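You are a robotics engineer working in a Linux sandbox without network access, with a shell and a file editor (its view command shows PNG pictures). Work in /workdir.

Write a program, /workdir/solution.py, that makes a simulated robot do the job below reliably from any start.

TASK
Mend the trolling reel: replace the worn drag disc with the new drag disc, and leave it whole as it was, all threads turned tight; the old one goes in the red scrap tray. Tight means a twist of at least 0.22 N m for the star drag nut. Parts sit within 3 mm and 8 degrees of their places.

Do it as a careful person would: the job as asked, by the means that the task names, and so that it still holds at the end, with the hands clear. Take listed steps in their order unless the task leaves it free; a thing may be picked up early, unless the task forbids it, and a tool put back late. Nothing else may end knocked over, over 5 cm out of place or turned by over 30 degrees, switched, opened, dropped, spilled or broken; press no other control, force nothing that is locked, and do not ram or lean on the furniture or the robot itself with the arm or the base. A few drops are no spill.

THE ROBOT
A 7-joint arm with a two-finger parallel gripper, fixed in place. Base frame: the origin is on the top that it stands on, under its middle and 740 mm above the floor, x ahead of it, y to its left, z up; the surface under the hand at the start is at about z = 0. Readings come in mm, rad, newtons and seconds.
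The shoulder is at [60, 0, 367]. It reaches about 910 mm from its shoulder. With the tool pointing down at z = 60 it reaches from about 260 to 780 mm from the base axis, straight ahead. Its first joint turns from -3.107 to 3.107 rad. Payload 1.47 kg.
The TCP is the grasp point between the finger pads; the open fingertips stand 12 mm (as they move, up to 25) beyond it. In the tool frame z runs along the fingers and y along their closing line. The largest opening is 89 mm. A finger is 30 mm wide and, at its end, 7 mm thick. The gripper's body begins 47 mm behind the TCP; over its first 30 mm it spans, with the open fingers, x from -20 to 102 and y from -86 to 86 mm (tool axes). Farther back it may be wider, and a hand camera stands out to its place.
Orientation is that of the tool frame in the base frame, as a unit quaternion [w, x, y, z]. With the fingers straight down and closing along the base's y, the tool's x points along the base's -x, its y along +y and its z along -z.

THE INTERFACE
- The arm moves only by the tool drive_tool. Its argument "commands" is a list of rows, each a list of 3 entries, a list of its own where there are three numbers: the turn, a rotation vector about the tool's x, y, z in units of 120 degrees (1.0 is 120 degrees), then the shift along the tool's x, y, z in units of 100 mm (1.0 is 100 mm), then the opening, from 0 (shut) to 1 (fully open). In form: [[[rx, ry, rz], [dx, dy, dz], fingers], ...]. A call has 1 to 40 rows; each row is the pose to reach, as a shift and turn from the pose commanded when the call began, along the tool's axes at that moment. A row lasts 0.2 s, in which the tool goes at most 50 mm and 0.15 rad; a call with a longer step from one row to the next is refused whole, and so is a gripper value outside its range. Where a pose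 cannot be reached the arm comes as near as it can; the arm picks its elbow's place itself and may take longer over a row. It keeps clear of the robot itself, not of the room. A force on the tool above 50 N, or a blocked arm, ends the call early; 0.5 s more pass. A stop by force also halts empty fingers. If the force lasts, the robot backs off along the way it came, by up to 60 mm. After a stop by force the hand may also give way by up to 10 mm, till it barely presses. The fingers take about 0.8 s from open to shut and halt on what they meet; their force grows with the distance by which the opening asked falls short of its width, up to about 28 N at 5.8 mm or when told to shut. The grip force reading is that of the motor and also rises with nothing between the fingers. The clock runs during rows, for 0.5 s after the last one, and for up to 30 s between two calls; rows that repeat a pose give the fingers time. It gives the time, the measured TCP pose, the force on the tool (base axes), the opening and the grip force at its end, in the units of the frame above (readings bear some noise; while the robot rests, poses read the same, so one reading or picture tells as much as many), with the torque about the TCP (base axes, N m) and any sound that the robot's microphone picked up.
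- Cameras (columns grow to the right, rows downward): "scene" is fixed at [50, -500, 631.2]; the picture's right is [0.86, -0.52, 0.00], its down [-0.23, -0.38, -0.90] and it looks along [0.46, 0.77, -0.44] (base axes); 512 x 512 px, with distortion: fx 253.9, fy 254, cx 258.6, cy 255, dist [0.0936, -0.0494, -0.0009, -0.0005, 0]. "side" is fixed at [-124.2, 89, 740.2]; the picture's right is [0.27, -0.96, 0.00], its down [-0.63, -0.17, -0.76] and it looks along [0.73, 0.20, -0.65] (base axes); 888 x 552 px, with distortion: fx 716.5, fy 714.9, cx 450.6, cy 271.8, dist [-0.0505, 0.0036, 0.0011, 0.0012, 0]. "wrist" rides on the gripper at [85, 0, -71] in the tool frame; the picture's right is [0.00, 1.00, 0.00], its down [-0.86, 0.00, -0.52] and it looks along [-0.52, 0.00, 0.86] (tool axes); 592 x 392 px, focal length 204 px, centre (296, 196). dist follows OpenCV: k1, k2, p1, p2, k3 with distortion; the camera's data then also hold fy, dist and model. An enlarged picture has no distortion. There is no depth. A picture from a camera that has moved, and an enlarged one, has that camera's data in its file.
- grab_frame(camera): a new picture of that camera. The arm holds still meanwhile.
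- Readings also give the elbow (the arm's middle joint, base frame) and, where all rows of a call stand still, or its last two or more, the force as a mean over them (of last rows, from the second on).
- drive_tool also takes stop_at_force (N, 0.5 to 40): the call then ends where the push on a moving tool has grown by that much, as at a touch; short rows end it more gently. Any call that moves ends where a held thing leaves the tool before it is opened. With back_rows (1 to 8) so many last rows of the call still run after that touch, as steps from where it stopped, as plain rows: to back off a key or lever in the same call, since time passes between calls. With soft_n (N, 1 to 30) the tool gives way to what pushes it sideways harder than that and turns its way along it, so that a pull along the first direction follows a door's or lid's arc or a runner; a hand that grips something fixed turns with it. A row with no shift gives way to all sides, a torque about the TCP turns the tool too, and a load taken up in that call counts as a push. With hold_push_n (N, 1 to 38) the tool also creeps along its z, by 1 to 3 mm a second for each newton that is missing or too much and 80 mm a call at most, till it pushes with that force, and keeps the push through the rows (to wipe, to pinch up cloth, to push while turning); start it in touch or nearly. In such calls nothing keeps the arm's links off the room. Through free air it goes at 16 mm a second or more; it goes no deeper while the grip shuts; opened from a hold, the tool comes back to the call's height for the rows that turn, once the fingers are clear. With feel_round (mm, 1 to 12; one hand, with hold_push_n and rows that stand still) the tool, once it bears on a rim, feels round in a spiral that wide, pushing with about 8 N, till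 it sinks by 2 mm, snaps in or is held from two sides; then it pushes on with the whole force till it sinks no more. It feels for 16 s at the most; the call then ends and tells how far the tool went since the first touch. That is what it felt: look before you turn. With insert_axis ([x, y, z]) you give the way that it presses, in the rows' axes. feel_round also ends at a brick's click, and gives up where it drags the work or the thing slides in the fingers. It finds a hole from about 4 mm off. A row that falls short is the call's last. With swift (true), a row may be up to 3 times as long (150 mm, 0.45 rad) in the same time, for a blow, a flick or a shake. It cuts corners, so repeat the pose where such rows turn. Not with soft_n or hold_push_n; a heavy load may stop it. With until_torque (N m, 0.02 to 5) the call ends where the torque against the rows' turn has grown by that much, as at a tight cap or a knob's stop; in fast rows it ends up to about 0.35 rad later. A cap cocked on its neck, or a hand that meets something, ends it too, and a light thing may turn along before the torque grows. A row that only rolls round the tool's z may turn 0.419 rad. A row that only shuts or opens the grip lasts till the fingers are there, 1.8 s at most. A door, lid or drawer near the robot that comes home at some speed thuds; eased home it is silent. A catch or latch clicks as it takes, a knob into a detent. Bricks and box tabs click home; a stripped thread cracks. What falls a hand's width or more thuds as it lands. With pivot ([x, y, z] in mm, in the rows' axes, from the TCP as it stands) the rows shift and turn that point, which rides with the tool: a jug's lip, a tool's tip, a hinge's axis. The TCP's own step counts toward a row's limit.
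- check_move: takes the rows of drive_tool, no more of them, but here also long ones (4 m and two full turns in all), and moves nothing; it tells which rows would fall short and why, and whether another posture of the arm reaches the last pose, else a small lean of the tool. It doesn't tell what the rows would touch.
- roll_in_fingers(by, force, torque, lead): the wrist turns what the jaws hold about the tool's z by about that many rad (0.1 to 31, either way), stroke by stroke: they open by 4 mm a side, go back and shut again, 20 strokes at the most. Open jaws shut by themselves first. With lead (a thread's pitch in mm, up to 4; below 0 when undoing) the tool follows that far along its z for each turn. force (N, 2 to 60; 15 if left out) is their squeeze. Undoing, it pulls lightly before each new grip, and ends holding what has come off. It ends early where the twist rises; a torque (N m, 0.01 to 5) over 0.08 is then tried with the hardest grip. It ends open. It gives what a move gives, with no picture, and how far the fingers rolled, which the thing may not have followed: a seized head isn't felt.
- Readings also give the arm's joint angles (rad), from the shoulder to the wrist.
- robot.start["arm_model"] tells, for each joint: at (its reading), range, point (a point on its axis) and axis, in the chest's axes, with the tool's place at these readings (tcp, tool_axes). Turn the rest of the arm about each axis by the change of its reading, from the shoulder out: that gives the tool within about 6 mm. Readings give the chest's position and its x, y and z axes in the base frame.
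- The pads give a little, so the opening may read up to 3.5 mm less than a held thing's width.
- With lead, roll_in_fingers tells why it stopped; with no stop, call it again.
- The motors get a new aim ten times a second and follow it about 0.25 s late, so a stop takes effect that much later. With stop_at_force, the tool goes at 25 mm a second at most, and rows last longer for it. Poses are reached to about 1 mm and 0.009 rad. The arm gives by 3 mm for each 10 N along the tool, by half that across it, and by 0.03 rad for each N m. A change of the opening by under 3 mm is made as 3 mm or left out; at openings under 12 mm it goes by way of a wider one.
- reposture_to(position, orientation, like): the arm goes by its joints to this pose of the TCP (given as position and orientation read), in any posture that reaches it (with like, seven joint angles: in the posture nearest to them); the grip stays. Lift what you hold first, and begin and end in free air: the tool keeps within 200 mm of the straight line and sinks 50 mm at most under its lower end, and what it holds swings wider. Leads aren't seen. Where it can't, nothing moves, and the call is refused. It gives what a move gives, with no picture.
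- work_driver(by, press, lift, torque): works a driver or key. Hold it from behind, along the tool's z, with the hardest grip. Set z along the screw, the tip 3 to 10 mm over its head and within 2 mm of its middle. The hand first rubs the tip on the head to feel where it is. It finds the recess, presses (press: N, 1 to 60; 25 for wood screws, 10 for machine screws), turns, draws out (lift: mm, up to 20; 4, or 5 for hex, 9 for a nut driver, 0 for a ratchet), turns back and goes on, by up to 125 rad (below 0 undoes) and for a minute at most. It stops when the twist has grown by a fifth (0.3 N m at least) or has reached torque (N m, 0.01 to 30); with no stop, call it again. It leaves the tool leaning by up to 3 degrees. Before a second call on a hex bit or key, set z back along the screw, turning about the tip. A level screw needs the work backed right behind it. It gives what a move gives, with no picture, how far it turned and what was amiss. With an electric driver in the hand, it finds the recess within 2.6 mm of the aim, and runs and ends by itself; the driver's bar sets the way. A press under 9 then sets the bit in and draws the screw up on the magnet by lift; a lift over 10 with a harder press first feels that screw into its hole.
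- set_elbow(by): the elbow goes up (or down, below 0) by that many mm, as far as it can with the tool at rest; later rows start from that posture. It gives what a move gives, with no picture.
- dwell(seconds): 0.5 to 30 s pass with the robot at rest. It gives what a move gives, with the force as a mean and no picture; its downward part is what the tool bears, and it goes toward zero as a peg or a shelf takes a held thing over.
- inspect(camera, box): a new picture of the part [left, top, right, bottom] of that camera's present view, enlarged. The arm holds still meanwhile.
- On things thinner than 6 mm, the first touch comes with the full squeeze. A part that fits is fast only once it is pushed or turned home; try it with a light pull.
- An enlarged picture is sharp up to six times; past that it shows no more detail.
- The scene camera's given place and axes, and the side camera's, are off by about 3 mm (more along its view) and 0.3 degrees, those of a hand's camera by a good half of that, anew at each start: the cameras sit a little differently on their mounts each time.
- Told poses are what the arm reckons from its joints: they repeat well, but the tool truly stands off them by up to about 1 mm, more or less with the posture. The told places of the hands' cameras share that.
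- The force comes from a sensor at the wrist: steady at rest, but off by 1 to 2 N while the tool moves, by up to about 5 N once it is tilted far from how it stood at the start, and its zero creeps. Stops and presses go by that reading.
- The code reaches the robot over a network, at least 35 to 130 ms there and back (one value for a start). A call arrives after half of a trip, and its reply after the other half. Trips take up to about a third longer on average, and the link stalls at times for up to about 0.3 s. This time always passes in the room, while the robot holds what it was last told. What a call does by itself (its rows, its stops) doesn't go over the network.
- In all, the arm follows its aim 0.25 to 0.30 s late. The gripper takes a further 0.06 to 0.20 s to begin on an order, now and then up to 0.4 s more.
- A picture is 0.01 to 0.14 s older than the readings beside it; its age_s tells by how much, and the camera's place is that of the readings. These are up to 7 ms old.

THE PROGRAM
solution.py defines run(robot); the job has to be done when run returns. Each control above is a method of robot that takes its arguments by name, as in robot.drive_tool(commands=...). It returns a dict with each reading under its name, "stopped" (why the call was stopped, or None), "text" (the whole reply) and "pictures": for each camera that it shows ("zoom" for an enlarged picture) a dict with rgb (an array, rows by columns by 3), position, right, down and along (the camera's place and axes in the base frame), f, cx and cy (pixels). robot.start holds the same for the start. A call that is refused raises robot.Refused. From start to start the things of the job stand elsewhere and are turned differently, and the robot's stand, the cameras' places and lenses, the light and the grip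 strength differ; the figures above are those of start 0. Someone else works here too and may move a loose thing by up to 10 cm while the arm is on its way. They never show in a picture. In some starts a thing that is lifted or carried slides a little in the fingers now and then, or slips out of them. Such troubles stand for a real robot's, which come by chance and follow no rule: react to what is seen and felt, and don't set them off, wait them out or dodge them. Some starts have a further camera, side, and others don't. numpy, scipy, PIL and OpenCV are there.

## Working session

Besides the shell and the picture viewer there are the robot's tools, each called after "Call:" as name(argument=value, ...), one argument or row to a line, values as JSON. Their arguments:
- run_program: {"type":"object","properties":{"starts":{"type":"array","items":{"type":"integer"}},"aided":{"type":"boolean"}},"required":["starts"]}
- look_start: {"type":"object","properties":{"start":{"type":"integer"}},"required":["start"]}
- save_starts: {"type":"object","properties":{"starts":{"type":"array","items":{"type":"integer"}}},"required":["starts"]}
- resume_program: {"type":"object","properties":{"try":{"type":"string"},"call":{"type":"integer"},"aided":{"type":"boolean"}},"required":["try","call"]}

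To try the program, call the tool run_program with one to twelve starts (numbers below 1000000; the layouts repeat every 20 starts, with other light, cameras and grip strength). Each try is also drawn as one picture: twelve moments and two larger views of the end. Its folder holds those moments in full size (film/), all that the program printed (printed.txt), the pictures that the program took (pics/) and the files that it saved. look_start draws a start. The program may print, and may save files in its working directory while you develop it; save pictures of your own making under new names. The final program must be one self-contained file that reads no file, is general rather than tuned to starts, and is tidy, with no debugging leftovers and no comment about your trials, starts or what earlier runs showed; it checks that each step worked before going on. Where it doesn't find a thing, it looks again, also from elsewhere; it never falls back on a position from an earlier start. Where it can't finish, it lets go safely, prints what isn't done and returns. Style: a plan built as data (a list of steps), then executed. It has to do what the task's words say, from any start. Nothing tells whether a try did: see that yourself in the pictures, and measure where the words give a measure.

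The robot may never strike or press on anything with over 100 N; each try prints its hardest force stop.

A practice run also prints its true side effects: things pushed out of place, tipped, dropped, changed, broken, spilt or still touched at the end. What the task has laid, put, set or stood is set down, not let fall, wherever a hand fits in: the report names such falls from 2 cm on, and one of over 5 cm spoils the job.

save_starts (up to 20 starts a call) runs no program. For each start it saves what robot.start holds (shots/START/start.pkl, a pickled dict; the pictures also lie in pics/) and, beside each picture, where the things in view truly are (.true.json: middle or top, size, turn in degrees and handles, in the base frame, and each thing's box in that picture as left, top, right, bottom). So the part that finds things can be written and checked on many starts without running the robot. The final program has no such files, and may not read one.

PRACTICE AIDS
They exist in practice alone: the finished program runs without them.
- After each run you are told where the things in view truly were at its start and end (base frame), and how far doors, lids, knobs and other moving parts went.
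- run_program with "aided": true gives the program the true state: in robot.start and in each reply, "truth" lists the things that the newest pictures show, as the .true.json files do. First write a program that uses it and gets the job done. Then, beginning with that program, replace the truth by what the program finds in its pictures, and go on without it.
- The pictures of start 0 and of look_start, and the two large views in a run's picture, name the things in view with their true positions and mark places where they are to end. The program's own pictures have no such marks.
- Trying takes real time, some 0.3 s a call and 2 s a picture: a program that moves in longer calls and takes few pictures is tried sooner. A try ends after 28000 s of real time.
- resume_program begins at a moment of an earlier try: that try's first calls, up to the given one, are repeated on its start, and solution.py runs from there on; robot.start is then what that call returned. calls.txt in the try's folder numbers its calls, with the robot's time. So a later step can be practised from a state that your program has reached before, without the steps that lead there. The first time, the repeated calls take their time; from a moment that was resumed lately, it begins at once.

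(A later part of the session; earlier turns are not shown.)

```bash
cd /workdir; cat src/40_job.py
```

```text
# ---------------------------------------------------------------- the job


class Trouble(Exception):
    """A step did not come off as it should; it may be tried again."""


class OutOfReach(Trouble):
    """The arm came only as near to a pose as it could."""


@dataclass
class Place:
    xy: np.ndarray
    foot: float                # height of the part's underside
    turn: float = 0.0          # direction of its spokes or knobs, or of its top if it lies on its side
    on_spindle: bool = False
    fast: bool = False         # screwed or pushed on
    fallen: bool = False       # it may have rolled, and need not lie level
    posture: int = UPRIGHT


@dataclass
class Hold:
    part: Part
    middle: np.ndarray         # of the part, in the tool frame
    lean: float = 0.0          # of the hand when the part stands upright
    turn: float = 0.0          # the part's, less the hand's heading
    width: float = 0.0
    square: bool = True        # known well enough to be put on a peg
    to_tip: bool = False       # taken so that it can be tipped onto its next side

    def pose(self, xy, foot, heading):
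        """Where the TCP is when the part stands so."""
        return at(xy, foot + self.part.height / 2) - attitude(heading, self.lean) @ self.middle


def hand_points(opening):
    """The corners of the hand that come nearest to things, in the tool frame."""
    side = [(x, y, z) for x in (-15, 15) for y, z in ((opening / 2 + 7, 23), (opening / 2 + 30, -15), (86, -47))]
    side += [(60, 25, -47), (102, 25, -47), (130, 25, -71), (-38, 38, -90), (-47, 47, -170), (-47, 47, -280)]
    return np.array([(x, sign * y, z) for x, y, z in side for sign in (-1, 1)], float)


class Job:
    def __init__(self, robot):
        self.robot, self.arm = robot, Arm(robot)
        self.camera_shift = np.zeros(3)  # the hand camera's true place less its told one, in the tool frame
        self.spindle = self.knob_line = self.bench = self.stand = self.tray = None
        self.places = {}
        self.hold = None
        self.misses = []                 # headings at which the fingers missed the part that is wanted
        self.decoys = []                 # places where something else was taken for it
        self.nut_turns = 0.0             # how far the nut is undone
        self.fell_short = False          # of the last pose that the arm was sent to

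    # ---- moving

    @property
    def cruise(self):
        """The TCP's height at which the hand and its load pass over the reel."""
        return CLEAR_HEIGHT + max(20.0, self.hold.middle[2] + self.hold.part.height / 2 if self.hold else 0.0)

    @property
    def held_foot(self):
        """The middle of the held part's underside."""
        return self.arm.position + self.arm.axes @ self.hold.middle - (0, 0, self.hold.part.height / 2)

    def go(self, position, heading, lean=0.0):
        """Up, across and down to a pose."""
        arm, height = self.arm, max(self.cruise, position[2])
        stops = [(at(arm.aim, height), None, None)] if arm.aim[2] < height - 3 else []
        if arm.lean < TIP_LEAN / 2:
            stops.append((at(arm.aim, height), None, 0.0))
        stops.append((at(position, height), heading, lean))
        if position[2] < height:
            stops.append((position, heading, lean))
        arrived = arm.travel(*stops)
        stopped = arm.reading["stopped"]
        self.check_hold()
        self.fell_short = not arrived
        if not arrived:
            raise Trouble(f"the arm was stopped: {stopped}") if stopped else OutOfReach("the arm fell short")

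    def check_hold(self):
        """Notice if the held part has shifted in the fingers, and raise if it has left them."""
        hold, arm = self.hold, self.arm
        if not hold:
            return
        if arm.reading["stopped"] or abs(arm.width - hold.width) > 2.5:
            arm.grip(0)
        if arm.width < min(12.0, hold.width / 2):
            self.lose_hold()
            raise Trouble(f"the {hold.part.name} slipped out of the fingers")
        hold.square &= abs(arm.width - hold.width) < 2.5

    def lose_hold(self):
        part, xy = self.hold.part, self.held_foot[:2]
        self.hold = None
        if not self.places[part].fast:
            over_spindle = distance(xy, self.spindle) < 6
            self.note(part, self.seat(part) if over_spindle else Place(xy, 0.0, self.places[part].turn, fallen=True))

    def crowding(self, tcp, heading, lean, opening, but=None):
        """A cost for how near the hand in this pose comes to things, and for straining the arm."""
        axes = attitude(heading, lean)
        room = self.bench.room(tcp + hand_points(opening) @ axes.T, but)
        wrist = distance(tcp - 250 * axes[:, 2], SHOULDER)
        return (np.sum(np.maximum(25 - room, 0) ** 2) + 0.05 * np.sum(np.maximum(90 - room, 0) ** 2) * bool(lean)
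                + 60 * wrap(heading - bearing(tcp)) ** 2 + (max(wrist - 620, 0) + max(300 - wrist, 0)) ** 2)

    def meets_spindle(self, tcp, heading, lean):
        """Whether the spindle's tip would be inside the hand's body."""
        x, y, z = (at(self.spindle, SPINDLE_TOP) - tcp) @ attitude(heading, lean)
        return z < -40 and (-30 if z > -70 else -55) < x < 135 and abs(y) < 95

    def best_way(self, holds, xy, foot, headings=None, roll=MAX_ROLL):
        """The hold and heading that leave the hand most room at this place, within the arm's reach."""
        def cost(way):
            hold, heading = way
            missed = sum(abs(wrap(heading - miss, np.pi)) < 0.3 for miss in self.misses)
            return 2000 * missed + 500 * (hold is not holds[0]) + self.crowding(
                hold.pose(xy, foot, heading), heading, hold.lean, hold.part.width + JAW_PLAY, hold.part.name)

        ahead = bearing(xy)
        turns = np.radians(np.arange(-120, 121, 15)) if headings is None else wrap(np.asarray(headings) - ahead)
        for hold, heading in sorted(((hold, ahead + turn) for hold in holds for turn in turns if abs(turn) < roll),
                                    key=cost):
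            tcp = hold.pose(xy, foot, heading)
            if not self.meets_spindle(tcp, heading, hold.lean) and (
                    not hold.lean or self.arm.can_reach(tcp, heading, hold.lean)):
                return hold, heading
        raise Trouble(f"the {holds[0].part.name} is out of reach")

    def heading_at_reel(self, hold, preferred):
        """A leaning hand comes from the open side; an upright one has its jaws clear of the spool's knobs."""
        if hold.lean:
            return self.best_way([hold], self.spindle, hold.part.seat)[1]
        heading = preferred + wrap(self.knob_line - preferred, np.pi)
        return heading if abs(wrap(heading - bearing(self.spindle))) < MAX_ROLL else heading + np.pi

    # ---- looking

    def hand_view(self):
        picture = self.robot.grab_frame(camera="wrist")["pictures"]["wrist"]
        return View(picture, hand=True, shift=self.arm.axes @ self.camera_shift)

    def close_up(self, view, point):
        """An enlarged picture around a point in the hand camera's present view."""
        u, v = np.clip(view.pixels(point), 40, np.array(view.rgb.shape[1::-1]) - 40).astype(int).tolist()
        picture = self.robot.inspect(camera="wrist", box=[u - 40, v - 40, u + 40, v + 40])["pictures"]["zoom"]
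        return View(picture, shift=self.arm.axes @ self.camera_shift)

    def fixed_views(self):
        names = [name for name in self.robot.start["pictures"] if name != "wrist"]
        return [View(self.robot.grab_frame(camera=name)["pictures"][name]) for name in names]

    def look(self, xy, height, beyond, turns=(0.0, 0.5, -0.5, 1.0, -1.0, 1.6, -1.6)):
        """A picture from above xy, with the camera this far beyond it, from the roomiest of these sides."""
        def pose(turn):
            heading = bearing(xy) + turn
            return at(xy - (CAMERA_OUT - beyond) * unit(heading), height), heading

        with suppress(OutOfReach):
            self.go(*min(map(pose, turns), key=lambda way: self.crowding(*way, 0.0, MAX_OPENING)))
        return self.hand_view()

    def outlooks(self, around):
        """Pictures of the table around a place, from ever more sides and from ever farther."""
        def within_reach(xy):
            return SHOULDER + unit(bearing(xy)) * np.clip(distance(xy, SHOULDER), 300, 620)

        for height in (270.0, SURVEY_HEIGHT):
            for turn in (0.0, THIRD, -THIRD):
                if height == SURVEY_HEIGHT or self.bench.headroom(around)[0] > 100:
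                    yield self.look(within_reach(around), height, CAMERA_OUT, [turn])
        for xy in circles(around, 0, 200, 5)[:, 0, :2]:
            yield self.look(within_reach(xy), SURVEY_HEIGHT, CAMERA_OUT, [0.0])

    def find_reel(self):
        arm = self.arm
        views = [View(picture, hand=name == "wrist") for name, picture in self.robot.start["pictures"].items()]
        for ahead in (None, 0.7, 1.4, 0.0, -0.7, -1.4):
            if ahead is not None:
                self.go(at(SHOULDER + 420 * unit(ahead), SURVEY_HEIGHT), ahead)
                views = [self.hand_view()] + self.fixed_views()
            score, xy = max((spot_reel(view) for view in views), key=lambda spot: spot[0])
            if score > 0.5:
                self.spindle = xy
                break
        else:
            raise Trouble("the reel is not to be seen")
        roll = np.clip(arm.heading - bearing(arm.position), -2.0, 2.0)
        arm.set_jaws(MAX_OPENING)
        self.go(at(xy, SURVEY_HEIGHT), bearing(xy) + roll)
        self.go(at(xy, SURVEY_HEIGHT), bearing(xy))
        arm.tuck_elbow()

    def map_bench(self):
        """Map the free table, and note where the tray and the new disc are."""
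        views = []
        for turn in (0.0, THIRD, -THIRD):
            self.go(at(self.spindle, SURVEY_HEIGHT), bearing(self.spindle) + turn)
            views.append(self.hand_view())
        views += self.fixed_views()
        self.bench = Bench(views, self.spindle)
        score, stand = max((spot_stand(view, self.spindle, 400) for view in views), key=lambda spot: spot[0])
        tray = next(filter(None, (spot_tray(view, self.spindle) for view in views)), None)
        further = self.outlooks(self.spindle)
        while score < 0.55 or not tray:
            view = next(further, None)
            if not view:
                raise Trouble("the new disc or the tray is not to be seen")
            score, stand = max((score, stand), spot_stand(view, self.spindle, 400), key=lambda spot: spot[0])
            tray = tray or spot_tray(view, self.spindle)
        self.note(NEW_DISC, Place(stand, STAND_SEAT))
        self.note_tray(tray)

    def measure_reel(self):
        """Views of the cap from three sides give the spindle's place and the hand camera's error."""
        self.camera_shift = np.zeros(3)
        views, axes = [], []
        for turn in (-THIRD, 0.0, THIRD):
            views.append(self.look(self.spindle, 250.0, 20.0, [turn]))
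            axes.append(self.arm.axes)
        radius, foot, top = CAP.rim
        seen = np.concatenate([centre_on(view, self.spindle, 20, radius, CAP.seat + foot, CAP.seat + top)
                               for view in views])
        terms = np.vstack([np.hstack([np.eye(2), -tool[:2, :2]]) for tool in axes])
        fit = np.linalg.lstsq(terms, seen, rcond=None)[0]
        if np.abs(terms @ fit - seen).max() > 1.0:
            raise Trouble("the views of the cap do not agree")
        self.spindle, self.camera_shift = fit[:2], at(fit[2:], 0)
        for view, tool in zip(views, axes):
            view.origin += tool @ self.camera_shift
        line = np.angle(sum(knobs(view, self.spindle, SPOOL.seat + SPOOL.height) for view in views)) / 2
        self.knob_line = bearing(self.spindle) + wrap(line - bearing(self.spindle), np.pi)
        star = np.angle(sum(spokes(view, self.spindle, NUT.seat + NUT.height) for view in views)) / 6
        self.bench.things.update(bowl=(self.spindle, 57.0, 34.0), spindle=(self.spindle, 5.0, SPINDLE_TOP))
        for part in (SLEEVE, RING, SPOOL, WORN_DISC):
            self.note(part, self.seat(part))
        for part in (CAP, NUT):
            self.note(part, Place(self.spindle, part.seat, star, on_spindle=True, fast=True))

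    def seat(self, part):
        """Where the part rests when it is put on the spindle."""
        turn = self.places[part].turn if part is NUT else self.knob_line
        return Place(self.spindle, part.seat + part.loose, turn, on_spindle=True)

    def note(self, part, place):
        self.places[part] = place
        self.bench.things[part.name] = (place.xy, part.radius, place.foot + part.height)
        if part is NEW_DISC and place.foot == STAND_SEAT:
            self.stand = place.xy

    def note_tray(self, tray):
        self.tray = tray
        self.bench.things["tray"] = (tray[0], max(TRAY_SIZE) / 2, TRAY_RIM)

    def off_tray(self, places):
        """How far places lie outside the tray's rim."""
        xy, length = self.tray
        return (abs((places - xy) @ unit(length + np.array([np.pi / 2, 0]))) - np.divide(TRAY_SIZE, 2)).max(-1)

    def plausible(self, part, places, foot, on_side):
        """How far a likeness of the part is to be believed at these places, from 0 to 1."""
        def room(z):
            return self.bench.room(np.insert(places, 2, z, axis=1), part.name)

        trust = 1.0 * (room(foot + 24) > 5)
        if on_side:  # the edges of the reel's base and brackets look like parts on their sides
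            at_reel = 0.8 * (part not in (SLEEVE, NEW_DISC))
            trust *= np.where(distance(places, self.spindle) > BASE_RADIUS, room(0) > 0, at_reel)
        if part is CAP:  # and the tray's corners like the cap
            trust *= self.off_tray(places) > 6
        for xy in [place.xy for other, place in self.places.items() if other is not part] + self.decoys:
            trust *= distance(places, xy) > 12
        return trust

    def spot(self, view, part, around, reach):
        """(likeness, Place) of what looks most like a loose part in this picture; a likeness of 1 is enough."""
        left, best = self.places[part], (0.0, None)
        if left.foot == STAND_SEAT:
            score, xy = spot_stand(view, around, reach + 20)
            if score > 0.4:
                return 2 * score, Place(xy, STAND_SEAT)
        levels = [(0.0, np.inf)]  # (height, how far from the spindle it reaches)
        if left.fallen:
            levels.append((BASE_TOP, BASE_RADIUS))
            if self.places[SPOOL].on_spindle:
                levels.append((SPOOL.seat + SPOOL.face, SPOOL.radius))
        upset = (left.fallen or left.posture != UPRIGHT) and part not in (CAP, SPOOL)
        for (foot, radius), on_side in product(levels, (False, True) if upset else (False,)):
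            places, scores, ways = part_scores(view, part, around, reach, foot, on_side)
            scores *= (distance(places, self.spindle) < radius) * self.plausible(part, places, foot, on_side)
< truncated lines 298-366 >
...   if place.posture == INVERTED and not place.on_spindle:
            middle, lean = (LEANING_HOLD, DISC_LEAN) if part is NUT else ((PAD_CORNER, 0, part.depth), 0.0)
            holds = [Hold(part, np.array(middle), lean, square=False, to_tip=True)]
        elif part in DISCS and place.foot > 0 and not place.fallen:
            holds = [Hold(part, np.array(LEANING_HOLD), DISC_LEAN)]
        else:
            holds = [Hold(part, np.array([x, 0, part.depth]), square=not (x or place.fallen)) for x in (0, -7, 7)]
        if place.on_spindle and part is not NUT:
            return holds[0], self.heading_at_reel(holds[0], self.knob_line)
        headings = place.turn + np.arange(part.sides) * 2 * np.pi / part.sides if part.sides else None
        return self.best_way(holds[:1] if place.on_spindle else holds, place.xy, place.foot, headings)

    def way_to_take_lying(self, part):
        """Head for the part's top, so as to tip it up; failing that, take it anyhow, to move it into the open."""
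        place = self.places[part]
        headings = place.turn + np.pi / 2 * np.array([0, 2, 1, 3])
        if not self.misses:
            with suppress(Trouble):
                hold = Hold(part, np.array([PAD_CORNER, 0, part.depth]), square=False, to_tip=True)
                return self.best_way([hold], place.xy, place.foot, headings[:1 if part in (CAP, NUT) else 2], 2.7)
        return self.best_way([Hold(part, np.array([0, 0, part.depth]), square=False)], place.xy, place.foot, headings)

    def pick(self, part):
        """Shut the fingers on the part; beside a fallen one they first feel for what it lies on."""
        arm = self.arm
        if self.hold:
            return
        if not self.places[part].on_spindle:
            self.find(part)
        place = self.places[part]
        hold, heading = self.way_to_take(part)
        pose = hold.pose(place.xy, place.foot, heading)
        deeper = (min(place.foot, BASE_TOP) + 6) * place.fallen
        arm.set_jaws(part.width + JAW_PLAY)
        self.go(at(pose, self.cruise if place.on_spindle or place.fallen else pose[2] + 28), heading, hold.lean)
        if not arm.slide(pose - (0, 0, deeper), 4, gently=deeper + 5 + 15 * place.fallen):
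            hold.square &= arm.position[2] < pose[2] + 3
            arm.rise(1.5, 10)
        arm.grip(0)
        play = 6 if place.fallen else 3
        least = part.height / 2 if place.posture == LYING and not hold.to_tip else part.width - play
        if not least < arm.width < part.width + play:
            self.misses.append(heading)
            if place.fallen and arm.width < 2 and arm.position[2] < pose[2] + 6:
                self.decoys.append(place.xy)
            if len(self.misses) > 1 and not place.fast:
                self.note(part, Place(place.xy, 0.0, place.turn, fallen=True))
            raise Trouble(f"the fingers shut on {arm.width:.0f} mm, not on the {part.name}")
        hold.turn, hold.width = place.turn - heading, arm.width
        self.hold, self.misses, self.decoys = hold, [], []

    def square_up(self, part):
        """Set a part that is held askew down and take it afresh; a disc goes by way of its stand."""
        for _ in range(7):
            if self.places[part].fast or self.hold.square and (self.hold.lean or part not in DISCS):
                return
            self.lift(part)
            if self.hold.square:
                heading = self.best_way([self.hold], self.stand, STAND_SEAT)[1]
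                self.lower_onto(self.stand, STAND_TOP, STAND_SEAT, heading)
                self.let_go(Place(self.stand, STAND_SEAT))
            else:
                self.park(part)
            self.pick(part)
        raise Trouble(f"the {part.name} does not sit squarely in the fingers")

    def comes_away(self, pull):
        """Pull on the held part; if it stays, go back."""
        start = self.arm.aim
        free = self.arm.rise(6, pull, gently=6)
        self.check_hold()
        if not free:
            self.arm.follow([(start, self.arm.aim_axes)] * 2)
        return free

    def pull_off(self, part):
        if self.places[part].fast:
            self.arm.rise(22, 40, gently=22)
            self.places[part].fast = "heard: pop" not in self.arm.reading["text"]
            self.check_hold()
            if self.held_foot[2] < part.seat + 15:
                raise Trouble(f"the {part.name} does not come off")
            self.places[part].fast = False

    def regrip_nut(self, way):
        """Open, roll back for a half-turn stroke this way (1 undoes), and shut on the spokes again.

        Gives the twist that the sensor read while the jaws were open.
        """
        arm, place = self.arm, self.places[NUT]
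        start = bearing(self.spindle) - way * np.pi / 2
        arm.grip(NUT.width + JAW_PLAY)
        arm.roll(start + wrap(place.turn - start, np.pi / 3) - arm.heading)
        pose = self.hold.pose(self.spindle, place.foot, arm.heading)
        if np.linalg.norm(pose - arm.position) > 1.5:
            arm.trust_reading()
            arm.follow([(pose, attitude(arm.heading))] * 2)
        slack = arm.twist
        arm.grip(0)
        if abs(arm.width - NUT.width) > 3:
            self.hold = None
            raise Trouble("the fingers lost the nut's spokes")
        self.hold.width = arm.width
        return slack

    def turn_nut(self, by, **options):
        """Turn the held nut along its thread; tells whether it went all the way."""
        arm, before = self.arm, self.arm.heading
        done = arm.roll(by, PITCH * by / (2 * np.pi), **options)
        self.nut_turns += (arm.heading - before) / (2 * np.pi)
        self.places[NUT].turn = arm.heading
        self.places[NUT].foot = NUT.seat + PITCH * np.clip(self.nut_turns, 0, THREAD_TURNS)
        return done

    def unscrew(self, part):
        while self.places[part].fast:
            self.regrip_nut(1)
            if not self.turn_nut(np.pi) or self.nut_turns > 2 * THREAD_TURNS:
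                raise Trouble("the nut does not come undone")
            if self.nut_turns > THREAD_TURNS - 0.7 and self.comes_away(4):
                self.places[part].fast = False

    def lift(self, part):
        """Draw a loose part straight up, off the spindle or whatever it lies on."""
        arm, place = self.arm, self.places[part]
        if place.fast:
            return
        rise = self.cruise - arm.aim[2] if place.on_spindle or place.fallen else 15.0
        clear = rise < 1 or arm.aim[2] > self.cruise - 3 or arm.rise(rise, 10)
        self.check_hold()
        if not clear:
            place.fast = place.on_spindle and part.loose > 0
            raise Trouble(f"the {part.name} sticks")
        self.bench.things.pop(part.name, None)

    # ---- putting

    def let_go(self, place, play=JAW_PLAY):
        part, self.hold = self.hold.part, None
        self.arm.grip(part.width + play)
        self.note(part, place)
        self.arm.travel((at(self.arm.aim, self.cruise), None, None))

    def parking_places(self, part, reach=(0.0, 660.0)):
        """Places on the table, from the nearest one that is bare and has room for the part and the hand."""
        points = grid(self.spindle, 300, 8.0).reshape(-1, 3)
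        headroom, way, out = self.bench.headroom(points), distance(points, self.spindle), distance(points, SHOULDER)
        lacks = [max(60, part.radius + 45) - self.bench.room(points, but=part.name), 125 - headroom,
                 165 + part.radius - way, way - 300, 330 - distance(points, (0, 0)), reach[0] - out, out - reach[1]]
        cost = way + 20 * np.maximum(lacks, 0).sum(0) + 0.8 * np.maximum(200 - headroom, 0)
        order = np.argsort(cost)
        return points[order[cost[order] < cost.min() + 150], :2]

    def way_to_tip(self, hold):
        """The place and heading at which the hand has most room to lean right over."""
        def cost(way):
            xy, heading = way
            return self.crowding(hold.pose(xy, 0.0, heading), heading, hold.lean, hold.width + JAW_PLAY, hold.part.name)

        places = self.parking_places(hold.part, TIP_REACH)[:300:3]
        return min(((xy, bearing(xy) + turn) for xy in places for turn in TIP_TURNS), key=cost)

    def park(self, part):
        """Set the held part down on free table, tipping it if it was taken for that."""
        hold = self.hold
        if hold.to_tip:
            hold = replace(hold, lean=TIP_LEAN)
            xy, heading = self.way_to_tip(hold)
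            place = Place(xy, 0.0, heading, posture=LYING)
            self.go(at(xy, self.cruise), heading)
        else:
            xy = self.parking_places(part)[0]
            heading = self.best_way([hold], xy, 0.0)[1]
            place = Place(xy, 0.0, heading + hold.turn, posture=self.places[part].posture)
        self.go(hold.pose(xy, 30.0, heading), heading, hold.lean)
        touched = not self.arm.slide(hold.pose(xy, -20.0, heading), 3, gently=28)
        self.check_hold()
        if not touched or self.held_foot[2] > (10 if self.hold.square else 25):
            self.bench.things[f"unknown {len(self.bench.things)}"] = (xy, 20.0, 25.0)
            raise Trouble("the table is not clear there")
        self.let_go(place)

    def scrap(self, part):
        """Lower the disc into the tray with the hand upright, and look that it lies there."""
        arm = self.arm
        if not self.hold and self.lies_in_tray(part):
            return
        self.pick(part)
        self.lift(part)
        if self.places[part].posture != UPRIGHT:
            self.park(part)
            raise Trouble(f"the {part.name} stood on its edge")
        self.find_tray()
        xy, length = self.tray
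        heading = bearing(xy) + wrap(length + np.pi / 2 - bearing(xy), np.pi)
        pose = at(xy, TRAY_FLOOR) - attitude(heading) @ self.hold.middle
        self.go(pose + (0, 0, 45), heading)
        touched = not arm.slide(pose - (0, 0, 4), 3, gently=26)
        self.check_hold()
        if not touched or arm.position[2] > pose[2] + 22:
            raise Trouble("the tray's floor was not felt")
        self.let_go(Place(xy, TRAY_FLOOR, fallen=True), play=10)
        if not self.lies_in_tray(part):
            raise Trouble(f"the {part.name} does not lie in the tray")

    def lower_onto(self, xy, top, seat, heading):
        """Lower the held part down a peg to its seat, feeling for the hole wherever it catches."""
        arm, hold, before = self.arm, self.hold, np.inf
        self.go(hold.pose(xy, top + 13, heading), heading, hold.lean)
        for _ in range(4):
            touched = hold.square and not arm.rise(seat - 9 - self.held_foot[2], 4, gently=15)
            self.check_hold()
            proud = self.held_foot[2] - seat
            if not touched or distance(self.held_foot, xy) > 5:
                break
            if proud < 3 or before - 1 < proud < 7.5:
                return
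            before = proud
            arm.feel_for_hole()
            self.check_hold()
            arm.rise(2, 10)
        hold.square = False
        raise Trouble(f"the {hold.part.name} does not go down its peg")

    def thread_on(self, part):
        if self.places[part].fast:
            return
        place, snaps = self.seat(part), self.arm.snaps
        self.lower_onto(self.spindle, SPINDLE_TOP, place.foot,
                        self.heading_at_reel(self.hold, self.knob_line - self.hold.turn))
        place.turn, place.fast = self.arm.heading + self.hold.turn, part is CAP and self.arm.snaps > snaps
        self.note(part, place)
        if part is NUT and self.held_foot[2] < part.seat + part.loose / 2:
            place.posture, self.hold.square = INVERTED, False
            raise Trouble("the nut slid past its thread, so it is upside down")

    def leave(self, part):
        self.let_go(self.places[part])

    def screw_on(self, part):
        """Start the nut on its thread and run it down till it seats."""
        arm, place = self.arm, self.places[part]
        for _ in range(4):
            if place.fast:
                break
            self.nut_turns, place.foot = THREAD_TURNS, part.seat + part.loose
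            self.regrip_nut(-1)
            arm.follow([(arm.aim - (0, 0, 1.0), arm.aim_axes)])
            self.turn_nut(-np.pi, until_torque=0.15)
            arm.follow([(arm.aim + (0, 0, 1.0), arm.aim_axes)])
            place.fast = not self.comes_away(4)
            if not place.fast:
                arm.rise(-12, 3, gently=12)
        if not place.fast:
            self.hold.square = False
            raise Trouble("the nut does not take its thread")
        while self.nut_turns > -3:
            self.regrip_nut(-1)
            if not self.turn_nut(-np.pi, until_torque=0.15):
                break
        if abs(self.nut_turns) > 1.5:
            raise Trouble(f"the nut stopped {self.nut_turns:.1f} turns from its seat")

    def tighten(self, part):
        """Turn on in small steps till the twist, read at rest, is enough twice running."""
        slack, twists = self.regrip_nut(-1), [0.0]
        while min(twists[-2:]) < TIGHT:
            if len(twists) > 25:
                raise Trouble("the nut does not come tight")
            self.turn_nut(-0.04)
            twists.append(self.arm.twist - slack)

    def push_home(self, part):
        """Press the cap on with the shut fingertips; it is fast only once it has snapped."""
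        arm, place = self.arm, self.places[part]
        if place.fast:
            return
        top = at(self.spindle, place.foot + part.height + fingertip(0))
        arm.set_jaws(0)
        self.go(top + (0, 0, 12), arm.heading)
        slack = arm.force
        place.fast = not arm.slide(top - (0, 0, 4), 3, gently=16) and arm.press_till_snap(42, slack)
        arm.travel((top + (0, 0, 12), None, None))
        if not place.fast:
            raise Trouble(f"the {part.name} did not snap on")

    # ---- ending

    def withdraw(self):
        self.go(at(self.arm.aim, 300.0), self.arm.heading)

    def recover(self):
        """After trouble: keep hold of a part only if it comes up freely, and rise clear."""
        arm = self.arm

        def rises():
            return arm.aim[2] > self.cruise - 3 or arm.rise(self.cruise - arm.aim[2], 15)

        if self.hold and (self.places[self.hold.part].fast or not rises()):
            self.lose_hold()
        if not self.hold:
            if arm.jaws == 0:
                arm.grip(arm.width + JAW_PLAY)
            rises()
        if self.fell_short and self.spindle is not None:
            self.fell_short = False
            self.go(at(self.spindle, SURVEY_HEIGHT), bearing(self.spindle))
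            arm.tuck_elbow()

    def give_up(self):
        """Set down what is held and move clear."""
        for _ in range(3):
            with suppress(Exception):
                self.recover()
                if self.hold:
                    self.park(self.hold.part)
                self.withdraw()
                return
```

```bash
cd /workdir; cat src/50_plan.py; cat dev.py; cat drops.py; cat edgetest.py; cat tumble.py
```

```text
# ---------------------------------------------------------------- the plan

TRIES = 7
SET_ASIDE = (Job.lift, Job.park)
PUT_ON = (Job.pick, Job.square_up, Job.lift, Job.thread_on)

# (what is to be done, the part that it concerns, the actions that do it)
PLAN = [
    ("find the reel", None, (Job.find_reel,)),
    ("find the tray, the new disc and free table", None, (Job.map_bench,)),
    ("measure the reel", None, (Job.measure_reel,)),
    ("take off the cap", CAP, (Job.pick, Job.pull_off, *SET_ASIDE)),
    ("take off the nut", NUT, (Job.pick, Job.unscrew, *SET_ASIDE)),
    ("take off the sleeve", SLEEVE, (Job.pick, *SET_ASIDE)),
    ("take off the pressure ring", RING, (Job.pick, *SET_ASIDE)),
    ("take off the spool", SPOOL, (Job.pick, *SET_ASIDE)),
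    ("take off the worn disc", WORN_DISC, (Job.pick, Job.lift)),
    ("put the worn disc in the tray", WORN_DISC, (Job.scrap,)),
    ("fit the new disc", NEW_DISC, (*PUT_ON, Job.leave)),
    ("fit the spool", SPOOL, (*PUT_ON, Job.leave)),
    ("fit the pressure ring", RING, (*PUT_ON, Job.leave)),
    ("fit the sleeve", SLEEVE, (*PUT_ON, Job.leave)),
    ("screw the nut tight", NUT, (*PUT_ON, Job.screw_on, Job.tighten, Job.leave)),
    ("push on the cap", CAP, (*PUT_ON, Job.leave, Job.push_home)),
    ("move the hand clear", None, (Job.withdraw,)),
]


def carry_out(job, title, part, actions):
    """Do one step, trying again after trouble; tells whether it is done."""
    for attempt in range(TRIES):
        try:
            if attempt:
                job.recover()
            for action in actions:
                action(job, part) if part else action(job)
            return True
        except Exception as trouble:
            print(f"{title}: {trouble}")
    return False


def run(robot):
    job = Job(robot)
    for index, step in enumerate(PLAN):
        if not carry_out(job, *step):
            job.give_up()
            print("Not done:", "; ".join(title for title, *_ in PLAN[index:]))
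            return
    print("The reel is mended.")


# ======== development hooks
_log = open("log.txt", "w")
_STD = ('clock', 'position', 'orientation', 'wrist_force', 'ft_torque', 'width', 'grip_force', 'joint angles', 'elbow', 'chest', 'joints allow', 'mean force')
def _w(*a):
    print(*a, file=_log, flush=True)
class _Spy:
    def __init__(s, robot):
        s._r = robot; s.start = robot.start; s.Refused = robot.Refused; s.n = 0; s.pics = 0
    def __getattr__(s, name):
        f = getattr(s._r, name)
        def call(**k):
            try:
                o = f(**k)
            except s.Refused as e:
                _w("   REFUSED", name, e); raise
            s.n += 1
            opts = {a: (round(b, 2) if isinstance(b, float) else b) for a, b in k.items() if a not in ("commands", "insert_axis", "position", "orientation", "like")}
            line = "%4d %s%s %s" % (s.n, name[:5], len(k["commands"]) if "commands" in k else "", " ".join("%s=%s" % (a[:7], b) for a, b in opts.items()))
            if "position" in o:
                line += " t%.0f p%s F%s Tz%.2f w%.1f j3,7 %.1f %.1f j5,6 %.1f %.1f" % (o["clock"], o["position"], o["wrist_force"], o["ft_torque"][2], o["width"], o["joint angles"][2], o["joint angles"][6], o["joint angles"][4], o["joint angles"][5])
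            if name in ("grab_frame", "inspect"):
                line += " | " + "; ".join("%s %s y%.0f t%.0f" % (t["name"].split()[-1] if "disc" not in t["name"] else t["name"][:4], [int(x) for x in t["centre"]], t["yaw"], t["tilt"]) for t in o.get("truth", []) if "centre" in t and t["name"] != "leaflet")
                if "truth" in o:
                    import json
                    json.dump(o["truth"], open("truth_%03d.json" % s.n, "w"))
            else:
                extra = [l[:230] for l in o["text"].split("\n") if not l.startswith(_STD)]
                if extra: line += " | " + " / ".join(extra)
            _w(line.replace(", ", ","))
            return o
        return call
def _traced(name):
    f = getattr(Job, name)
    def g(self, *a, **k):
        r = f(self, *a, **k)
        if name == "find": _w("   FOUND", a[0].name, self.places[a[0]].xy.round(1), "foot", self.places[a[0]].foot, "turn %.0f" % np.degrees(self.places[a[0]].turn), "posture", self.places[a[0]].posture)
        if name == "spot": _w("   SPOT", a[1].name, "%.2f" % r[0], r[1] and r[1].xy is not None and (np.round(r[1].xy), r[1].foot, r[1].posture))
        if name == "lies_in_tray": _w("   INTRAY", r)
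        if name == "find_tray": _w("   TRAY", self.tray[0].round(1), "%.0f" % np.degrees(self.tray[1]))
        if name == "best_way": _w("   HEADING %.0f (bearing %.0f)" % (np.degrees(r[1]), np.degrees(bearing(a[1]))), r[0].middle)
        return r
    setattr(Job, name, g)
for _n in ("find", "find_tray", "best_way", "spot", "lies_in_tray"): _traced(_n)
DROPS = {}
INHAND = False
_dropped = {}
_step = [None]
_go = Job.go
def _go2(self, position, heading, lean=0.0):
    arm = self.arm
    if self.hold and distance(arm.aim, position) > 100 and _step[0] not in _dropped and DROPS:
        rng = np.random.default_rng(int(abs(self.spindle[0] * 1e4)) + self.robot.n)
        _dropped[_step[0]] = 1
        if rng.random() < DROPS.get(self.hold.part.name.split()[-1], 0):
            height = max(self.cruise, position[2])
            stops = [(at(arm.aim, height), None, None)] if arm.aim[2] < height - 3 else []
            stops += [(at(position, height), heading, lean)] + [(position, heading, lean)] * bool(position[2] < height)
            poses = arm.route(stops, 40.0)[:34]
            way = np.cumsum([0] + [np.linalg.norm(a[0] - b[0]) for a, b in zip(poses, poses[1:])])
            k = max(int(np.searchsorted(way, rng.random() * way[-1])) - 2, 0)
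            rows = [arm.row(*p) for p in poses[:k + 3]]
            for r in rows[k:]: r[2] = (self.hold.part.width + 12) / MAX_OPENING
            _w("   DROP", self.hold.part.name, "at", poses[min(k + 2, len(poses) - 1)][0].round(), "spindle", self.spindle.round())
            arm.drive(rows); arm.trust_reading(); arm.grip(0)
            self.check_hold()
    _go(self, position, heading, lean)
    if self.hold and "truth" in self.robot.start and INHAND:
        o = self.robot.grab_frame(camera="wrist")
        for t in o["truth"]:
            if t["name"] == self.hold.part.name:
                _w("   INHAND", t["name"], (self.arm.axes.T @ (np.array(t["centre"]) - self.arm.position) - self.hold.middle).round(1), "tilt", t["tilt"])
Job.go = _go2
_carry = carry_out
def carry_out(job, title, part, actions):
    _w("==", title)
    import pickle
    _step[0] = title
    state = {k: v for k, v in job.__dict__.items() if k not in ("robot", "arm", "bench", "places", "hold")}
    state["places"] = {p.name: dict(q.__dict__) for p, q in job.places.items()}
    state["bench"] = job.bench and job.bench.__dict__
    state["armstate"] = (job.arm.aim, job.arm.aim_axes, job.arm.jaws)
    if part is not None and not job.hold: pickle.dump(state, open("state_%03d.pkl" % job.robot.n, "wb"))
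    ok = _carry(job, title, part, actions)
    if title.startswith("measure"): _w("   spindle", job.spindle.round(2), "shift", job.camera_shift.round(2), "knobs %.1f" % np.degrees(job.knob_line))
    if part is NUT: _w("   nut_turns %.2f" % job.nut_turns)
    return ok
import builtins, sys
def print(*a, **k):
    builtins.print(*a, **k)
    if sys.exc_info()[0] and "file" not in k:
        _w("!! TROUBLE", sys.exc_info()[1])
        if not issubclass(sys.exc_info()[0], Trouble):
            import traceback; _w("!! CRASH", traceback.format_exc()); builtins.print("CRASH")
_recover = Job.recover
def _rec(self):
    self.robot.grab_frame(camera="wrist")
    _recover(self)
Job.recover = _rec
_run = run
def run(robot):
    _run(_Spy(robot))
DROPS.update(ring=0.3, disc=0.4, nut=0.35, sleeve=0.3, cap=0.3, spool=0.25)

_park = Job.park
_tumbled = set()
def _park2(self, part):
    _park(self, part)
    if part in (NUT, RING) and part not in _tumbled:
        _tumbled.add(part); self.stand_on_edge(part)
def _edge(self, part):
    arm = self.arm
    self.find(part); place = self.places[part]
    hold = Hold(part, np.array(LEANING_HOLD if part is NUT else (9, 0, 21.5)), DISC_LEAN, square=False)
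    hold, heading = self.best_way([hold], place.xy, place.foot, place.turn + np.arange(6) * np.pi / 3)
    pose = hold.pose(place.xy, place.foot, heading); arm.set_jaws(part.width + 14)
    self.go(at(pose, 100), heading, hold.lean)
    if not arm.slide(pose, 4, gently=15): arm.rise(1, 10)
    arm.grip(0); hold.width = arm.width; self.hold = hold; self.bench.things.pop(part.name)
    hold = replace(hold, lean=np.radians(-60))
    xy, heading = self.way_to_tip(hold)
    self.go(at(xy, self.cruise), heading); self.go(at(xy, 60), heading, hold.lean)
    arm.slide(at(xy, 10), 2, gently=35)
    _w("   DROP on edge", part.name)
    self.let_go(Place(xy, 0.0, heading + np.pi * (int(self.spindle[0] * 100) % 3 == 0), fallen=True))
Job.stand_on_edge = _edge
Job.park = _park2
for _i, _s in enumerate(PLAN): PLAN[_i] = (_s[0], _s[1], tuple(_park2 if a is _park else a for a in _s[2]))
PLAN[:] = [s for s in PLAN if s[1] in (None, CAP, NUT, SLEEVE, RING)]

_park = Job.park
_tumbled = set()
def _park2(self, part):
    if part in (CAP, SLEEVE) and part not in _tumbled:
        _tumbled.add(part); arm = self.arm
        rng = np.random.default_rng(int(abs(self.spindle[0] * 1e4)) + self.robot.n)
        xy, heading = self.way_to_tip(replace(self.hold, lean=-1.15))
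        self.go(at(xy, self.cruise), heading)
        self.go(at(xy, rng.uniform(45, 75)), heading, -1.15)
        arm.grip(part.width + 12); _w("   DROP", part.name, xy.round())
        arm.travel((at(xy, self.cruise), None, None)); arm.travel((at(xy, self.cruise), None, 0.0)); arm.grip(0)
        self.check_hold()
    _park(self, part)
Job.park = _park2
for _i, _s in enumerate(PLAN): PLAN[_i] = (_s[0], _s[1], tuple(_park2 if a is _park else a for a in _s[2]))
PLAN[:] = [s for s in PLAN if s[1] in (None, CAP, NUT, SLEEVE)]
```

```bash
cd /workdir; sed -n 292,372p src/40_job.py
```

```text
            if self.places[SPOOL].on_spindle:
                levels.append((SPOOL.seat + SPOOL.face, SPOOL.radius))
        upset = (left.fallen or left.posture != UPRIGHT) and part not in (CAP, SPOOL)
        for (foot, radius), on_side in product(levels, (False, True) if upset else (False,)):
            places, scores, ways = part_scores(view, part, around, reach, foot, on_side)
            scores *= (distance(places, self.spindle) < radius) * self.plausible(part, places, foot, on_side)
            if scores.max() > best[0]:
                posture, turn = ways[scores.argmax()]
                place = Place(places[scores.argmax()], foot, turn, fallen=left.fallen, posture=int(posture))
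                best = scores.max(), place
        return best

    def guesses(self, part):
        """Places where a loose part may be: where it was left, then where pictures show its like."""
        left = self.places[part]
        yield left.xy
        for count, view in enumerate(self.outlooks(left.xy)):
            score, place = self.spot(view, part, left.xy, 160 + 30 * count)
            if score > 0.8:
                yield place.xy

    def find(self, part):
        """Note exactly where and how a loose part stands."""
        left = self.places[part]
        self.arm.set_jaws(MAX_OPENING)
        for count, guess in enumerate(self.guesses(part)):
            aside = 60.0 * (count % 3 == 2)  # out of a glare
            view = self.look(guess, self.cruise, max(15.0, part.radius - 15) + aside)
            score, place = self.spot(view, part, guess, 30)
            if score > 1:
                break
        else:
            self.note(part, Place(left.xy, 0.0, left.turn, fallen=True))
            self.decoys = []
            raise Trouble(f"the {part.name} is not to be seen")
        if part is CAP:
            middle = at(place.xy, place.foot + part.radius)
            on_side = cap_on_side(self.close_up(view, middle), place.xy, middle[2])
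            if on_side:
                (place.xy, place.turn), place.posture = on_side, LYING
        if place.posture != LYING:
            radius, foot, top = part.rim
            reach = 12 if part is SPOOL else 3
            place.xy = centre_on(view, place.xy, reach, radius, place.foot + foot, place.foot + top)
        if part is NUT and place.posture == UPRIGHT:
            place.turn = np.angle(spokes(view, place.xy, place.foot + part.height)) / 6
            place.posture = INVERTED if left.posture == INVERTED else UPRIGHT  # both faces look alike
        elif part is SPOOL:
            place.turn = np.angle(knobs(view, place.xy, place.foot + part.height)) / 2
        if part is SPOOL or part is NUT and place.posture == LYING:  # and so do both ends of these lines
            place.turn = left.turn + wrap(place.turn - left.turn, np.pi)
        place.fallen |= place.posture != UPRIGHT
        self.note(part, place)

    def find_tray(self):
        """Note where the tray is now; gives the picture that shows it."""
        for view in chain([self.look(self.tray[0], 210.0, 60.0)], self.outlooks(self.tray[0])):
            tray = spot_tray(view, self.spindle)
            if tray:
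                self.note_tray(tray)
                return view
        raise Trouble("the tray is not to be seen")

    def lies_in_tray(self, part):
        view = self.find_tray()
        return part_scores(view, part, self.tray[0], 32, TRAY_FLOOR)[1].max() > 1

    # ---- taking

    def way_to_take(self, part):
        """The hold and heading for a part as it stands."""
        place = self.places[part]
        if place.posture == LYING:
            return self.way_to_take_lying(part)
        if place.posture == INVERTED and not place.on_spindle:
            middle, lean = (LEANING_HOLD, DISC_LEAN) if part is NUT else ((PAD_CORNER, 0, part.depth), 0.0)
            holds = [Hold(part, np.array(middle), lean, square=False, to_tip=True)]
        elif part in DISCS and place.foot > 0 and not place.fallen:
            holds = [Hold(part, np.array(LEANING_HOLD), DISC_LEAN)]
        else:
            holds = [Hold(part, np.array([x, 0, part.depth]), square=not (x or place.fallen)) for x in (0, -7, 7)]
```

```bash
cd /workdir; cat edge2.py; cat det3.py; ls runs | tail -12; cat lg.sh ev.sh
```

```text
from ds import *
for run,name,c in (('runs/039_start161','star drag nut',(552,102,21)),('runs/039_start168','new drag disc',(328,64,23)),('runs/039_start160','pressure ring',(325,339,33))):
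    c=np.array(c,float); L=[]; p=PARTS[name]; foot=18 if c[2]>30 else 0
    for n,cam,f,tr,nx in runpics(run):
        if cam!='wrist' or n<{'1':330,'8':185,'0':120}[run[-1]]: continue
        v=viewof(run,f)
        if v.shows(v.pixels(circles(c,c[2],25,8))).all() and not any(np.linalg.norm(v.origin-o[2].origin)<20 for o in L): L.append((distance(c,v.origin)/(v.origin[2]-c[2]),n,v))
    L.sort(key=lambda a:a[0]); print(name)
    for s,n,v in L[:8]:
        o=[]
        for side in (True,False):
            pts,sc,k=part_scores(v,p,c,110,foot,side); i=np.argmax(sc*(distance(pts,c)<15)); o.append("%.2f d%.0f t%.0f"%(sc[i],distance(pts[i],c),np.degrees(k[i][1])))
        print("  slope %.2f z%.0f"%(s,v.origin[2]),o)
D=dataset(); import collections
for name,p in PARTS.items():
    if p in (SPOOL,CAP): continue
    F=collections.defaultdict(list); T=[]
    for j,x in enumerate(D):
        v=x['v']; wide=v.origin[2]>300; t=x['truth'].get(name)
        if p is SLEEVE and t and t['tilt']==90 and t['centre'][2]<12 and v.shows(v.pixels(circles(t['centre'],9,14,8))).all() and distance(t['centre'],v.origin)/v.origin[2]<0.4:
            pts,s,k=part_scores(v,p,np.array(t['centre'])+3,100 if wide else 30,0,True); T.append(round(float((s*(distance(pts,t['centre'])<8)).max()),2))
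        if j%7: continue
        for foot in (0,18):
            pts,s,k=part_scores(v,p,v.origin,250 if wide else 95,foot,True)
            out=distance(pts,x['spindle'])
            s=s*(x['b'].headroom(pts)>30)*(out>62)*((out<110) if foot else (x['b'].room(np.insert(pts,2,0,axis=1))>0))
            for o,u in x['truth'].items():
                if o in PARTS: s=s*(distance(pts,u['centre'])>(PARTS[o].radius+(p.radius+15 if o==name else 0)))
            i=s.argmax(); F[foot,wide].append((s[i],x['run'],pts[i].round()))
    print(name,T)
    for k,f in sorted(F.items()):
        f.sort(key=lambda a:-a[0]); print('   foot,wide',k,np.percentile([a[0] for a in f],[100,95,80,50]),f[0][1:],f[1][1:])
from ds import *
import collections,sys
D=dataset(); R=collections.defaultdict(list)
names=[n for n in PARTS if len(sys.argv)<2 or any(a in n for a in sys.argv[1:])]
for j,x in enumerate(D):
    v=x['v']; wide=v.origin[2]>300
    for name in names:
        p=PARTS[name]; t=x['truth'].get(name)
        if not t: continue
        c=np.array(t['centre'])
        if -5<c[2]<11+p.height/2 and v.shows(v.pixels(circles(c,c[2],p.radius+3,8))).all() and distance(c,v.origin)/(v.origin[2]-c[2])<(1.0 if wide else 0.35) and not (wide and j%3):
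            pts,s,k=part_scores(v,p,c+(3,3,0),30 if not wide else 100,0)
            near=distance(pts,c)<(8 if p is not SPOOL else 12); i=np.argmax(s*near)
            R[name,wide,'true'].append((s[i],x['run'],t['tilt'],int(k[i][0]),round(float(distance(pts[i],c)),1),int(np.degrees(k[i][1])),t['yaw']))
        if j%4==1:
            pts,s,k=part_scores(v,p,v.origin,250 if wide else 95,0)
            s=s*(x['b'].headroom(pts)>30)*(distance(pts,x['spindle'])>57)
            if p is SLEEVE: s=s*((k[:,0]!=LYING)|(distance(pts,x['spindle'])>110))
            for o,u in x['truth'].items():
                if o==name or o=='reel spool': s=s*(distance(pts,u['centre'])>(PARTS[o].radius+(p.radius+15 if o==name else 0)))
            i=s.argmax(); R[name,wide,'false'].append((s[i],x['run'],pts[i].round()))
for name in names:
    for wide in (False,True):
        T=sorted(R[name,wide,'true'],key=lambda a:a[0]); F=sorted(R[name,wide,'false'],key=lambda a:-a[0])
        print('%-15s %s n%d'%(name,'wide ' if wide else 'close',len(T)),np.percentile([a[0] for a in T],[0,10,50,100]),'false',np.percentile([a[0] for a in F],[100,95,50]), [(round(float(a[0]),2),a[1],a[2]) for a in T[:2]], F[0][1:])
for name in ('spindle cap','spacer sleeve'):
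    print(name,collections.Counter((int(a[2]),a[3]) for a in R[name,False,'true']))

039_start164
039_start165
039_start166
039_start167
039_start168
039_start169
040_start170
040_start171
040_start172
040_start173
040_start174
040_start175
#!/bin/bash
# lg.sh run from to [width]
awk -v a="$2" -v b="$3" 'index($0,"== " a)==1{p=1} b!=""&&index($0,"== " b)==1{p=0} p' /workdir/runs/$1/log.txt | sed -e 's/stop_at=/sf=/; s/ j3,7 .*[0-9] |/ |/; s/ j3,7 .*//; s/drive/d/; s/grab_ camera=/pic /' -e "s/the commanded pose now lies on the row's line.*/[line]/" -e 's/the commanded pose is now the measured one/[meas]/; s/stopped in row/stop/; s/the force on the tool changed by as much as was asked/force/; s/the torque grew by the amount asked/torque/' | cut -c1-${4:-200}
#!/bin/bash
# events only
./lg.sh "$1" "$2" "$3" 400 | grep -E "^==|DROP|SPOT|FOUND|!!|INTRAY|HEADING|50 N|blocked" | sed 's/^ *//; s/(bearing/(b/; s/drag //; s/TROUBLE the //' | cut -c1-${4:-110}
```

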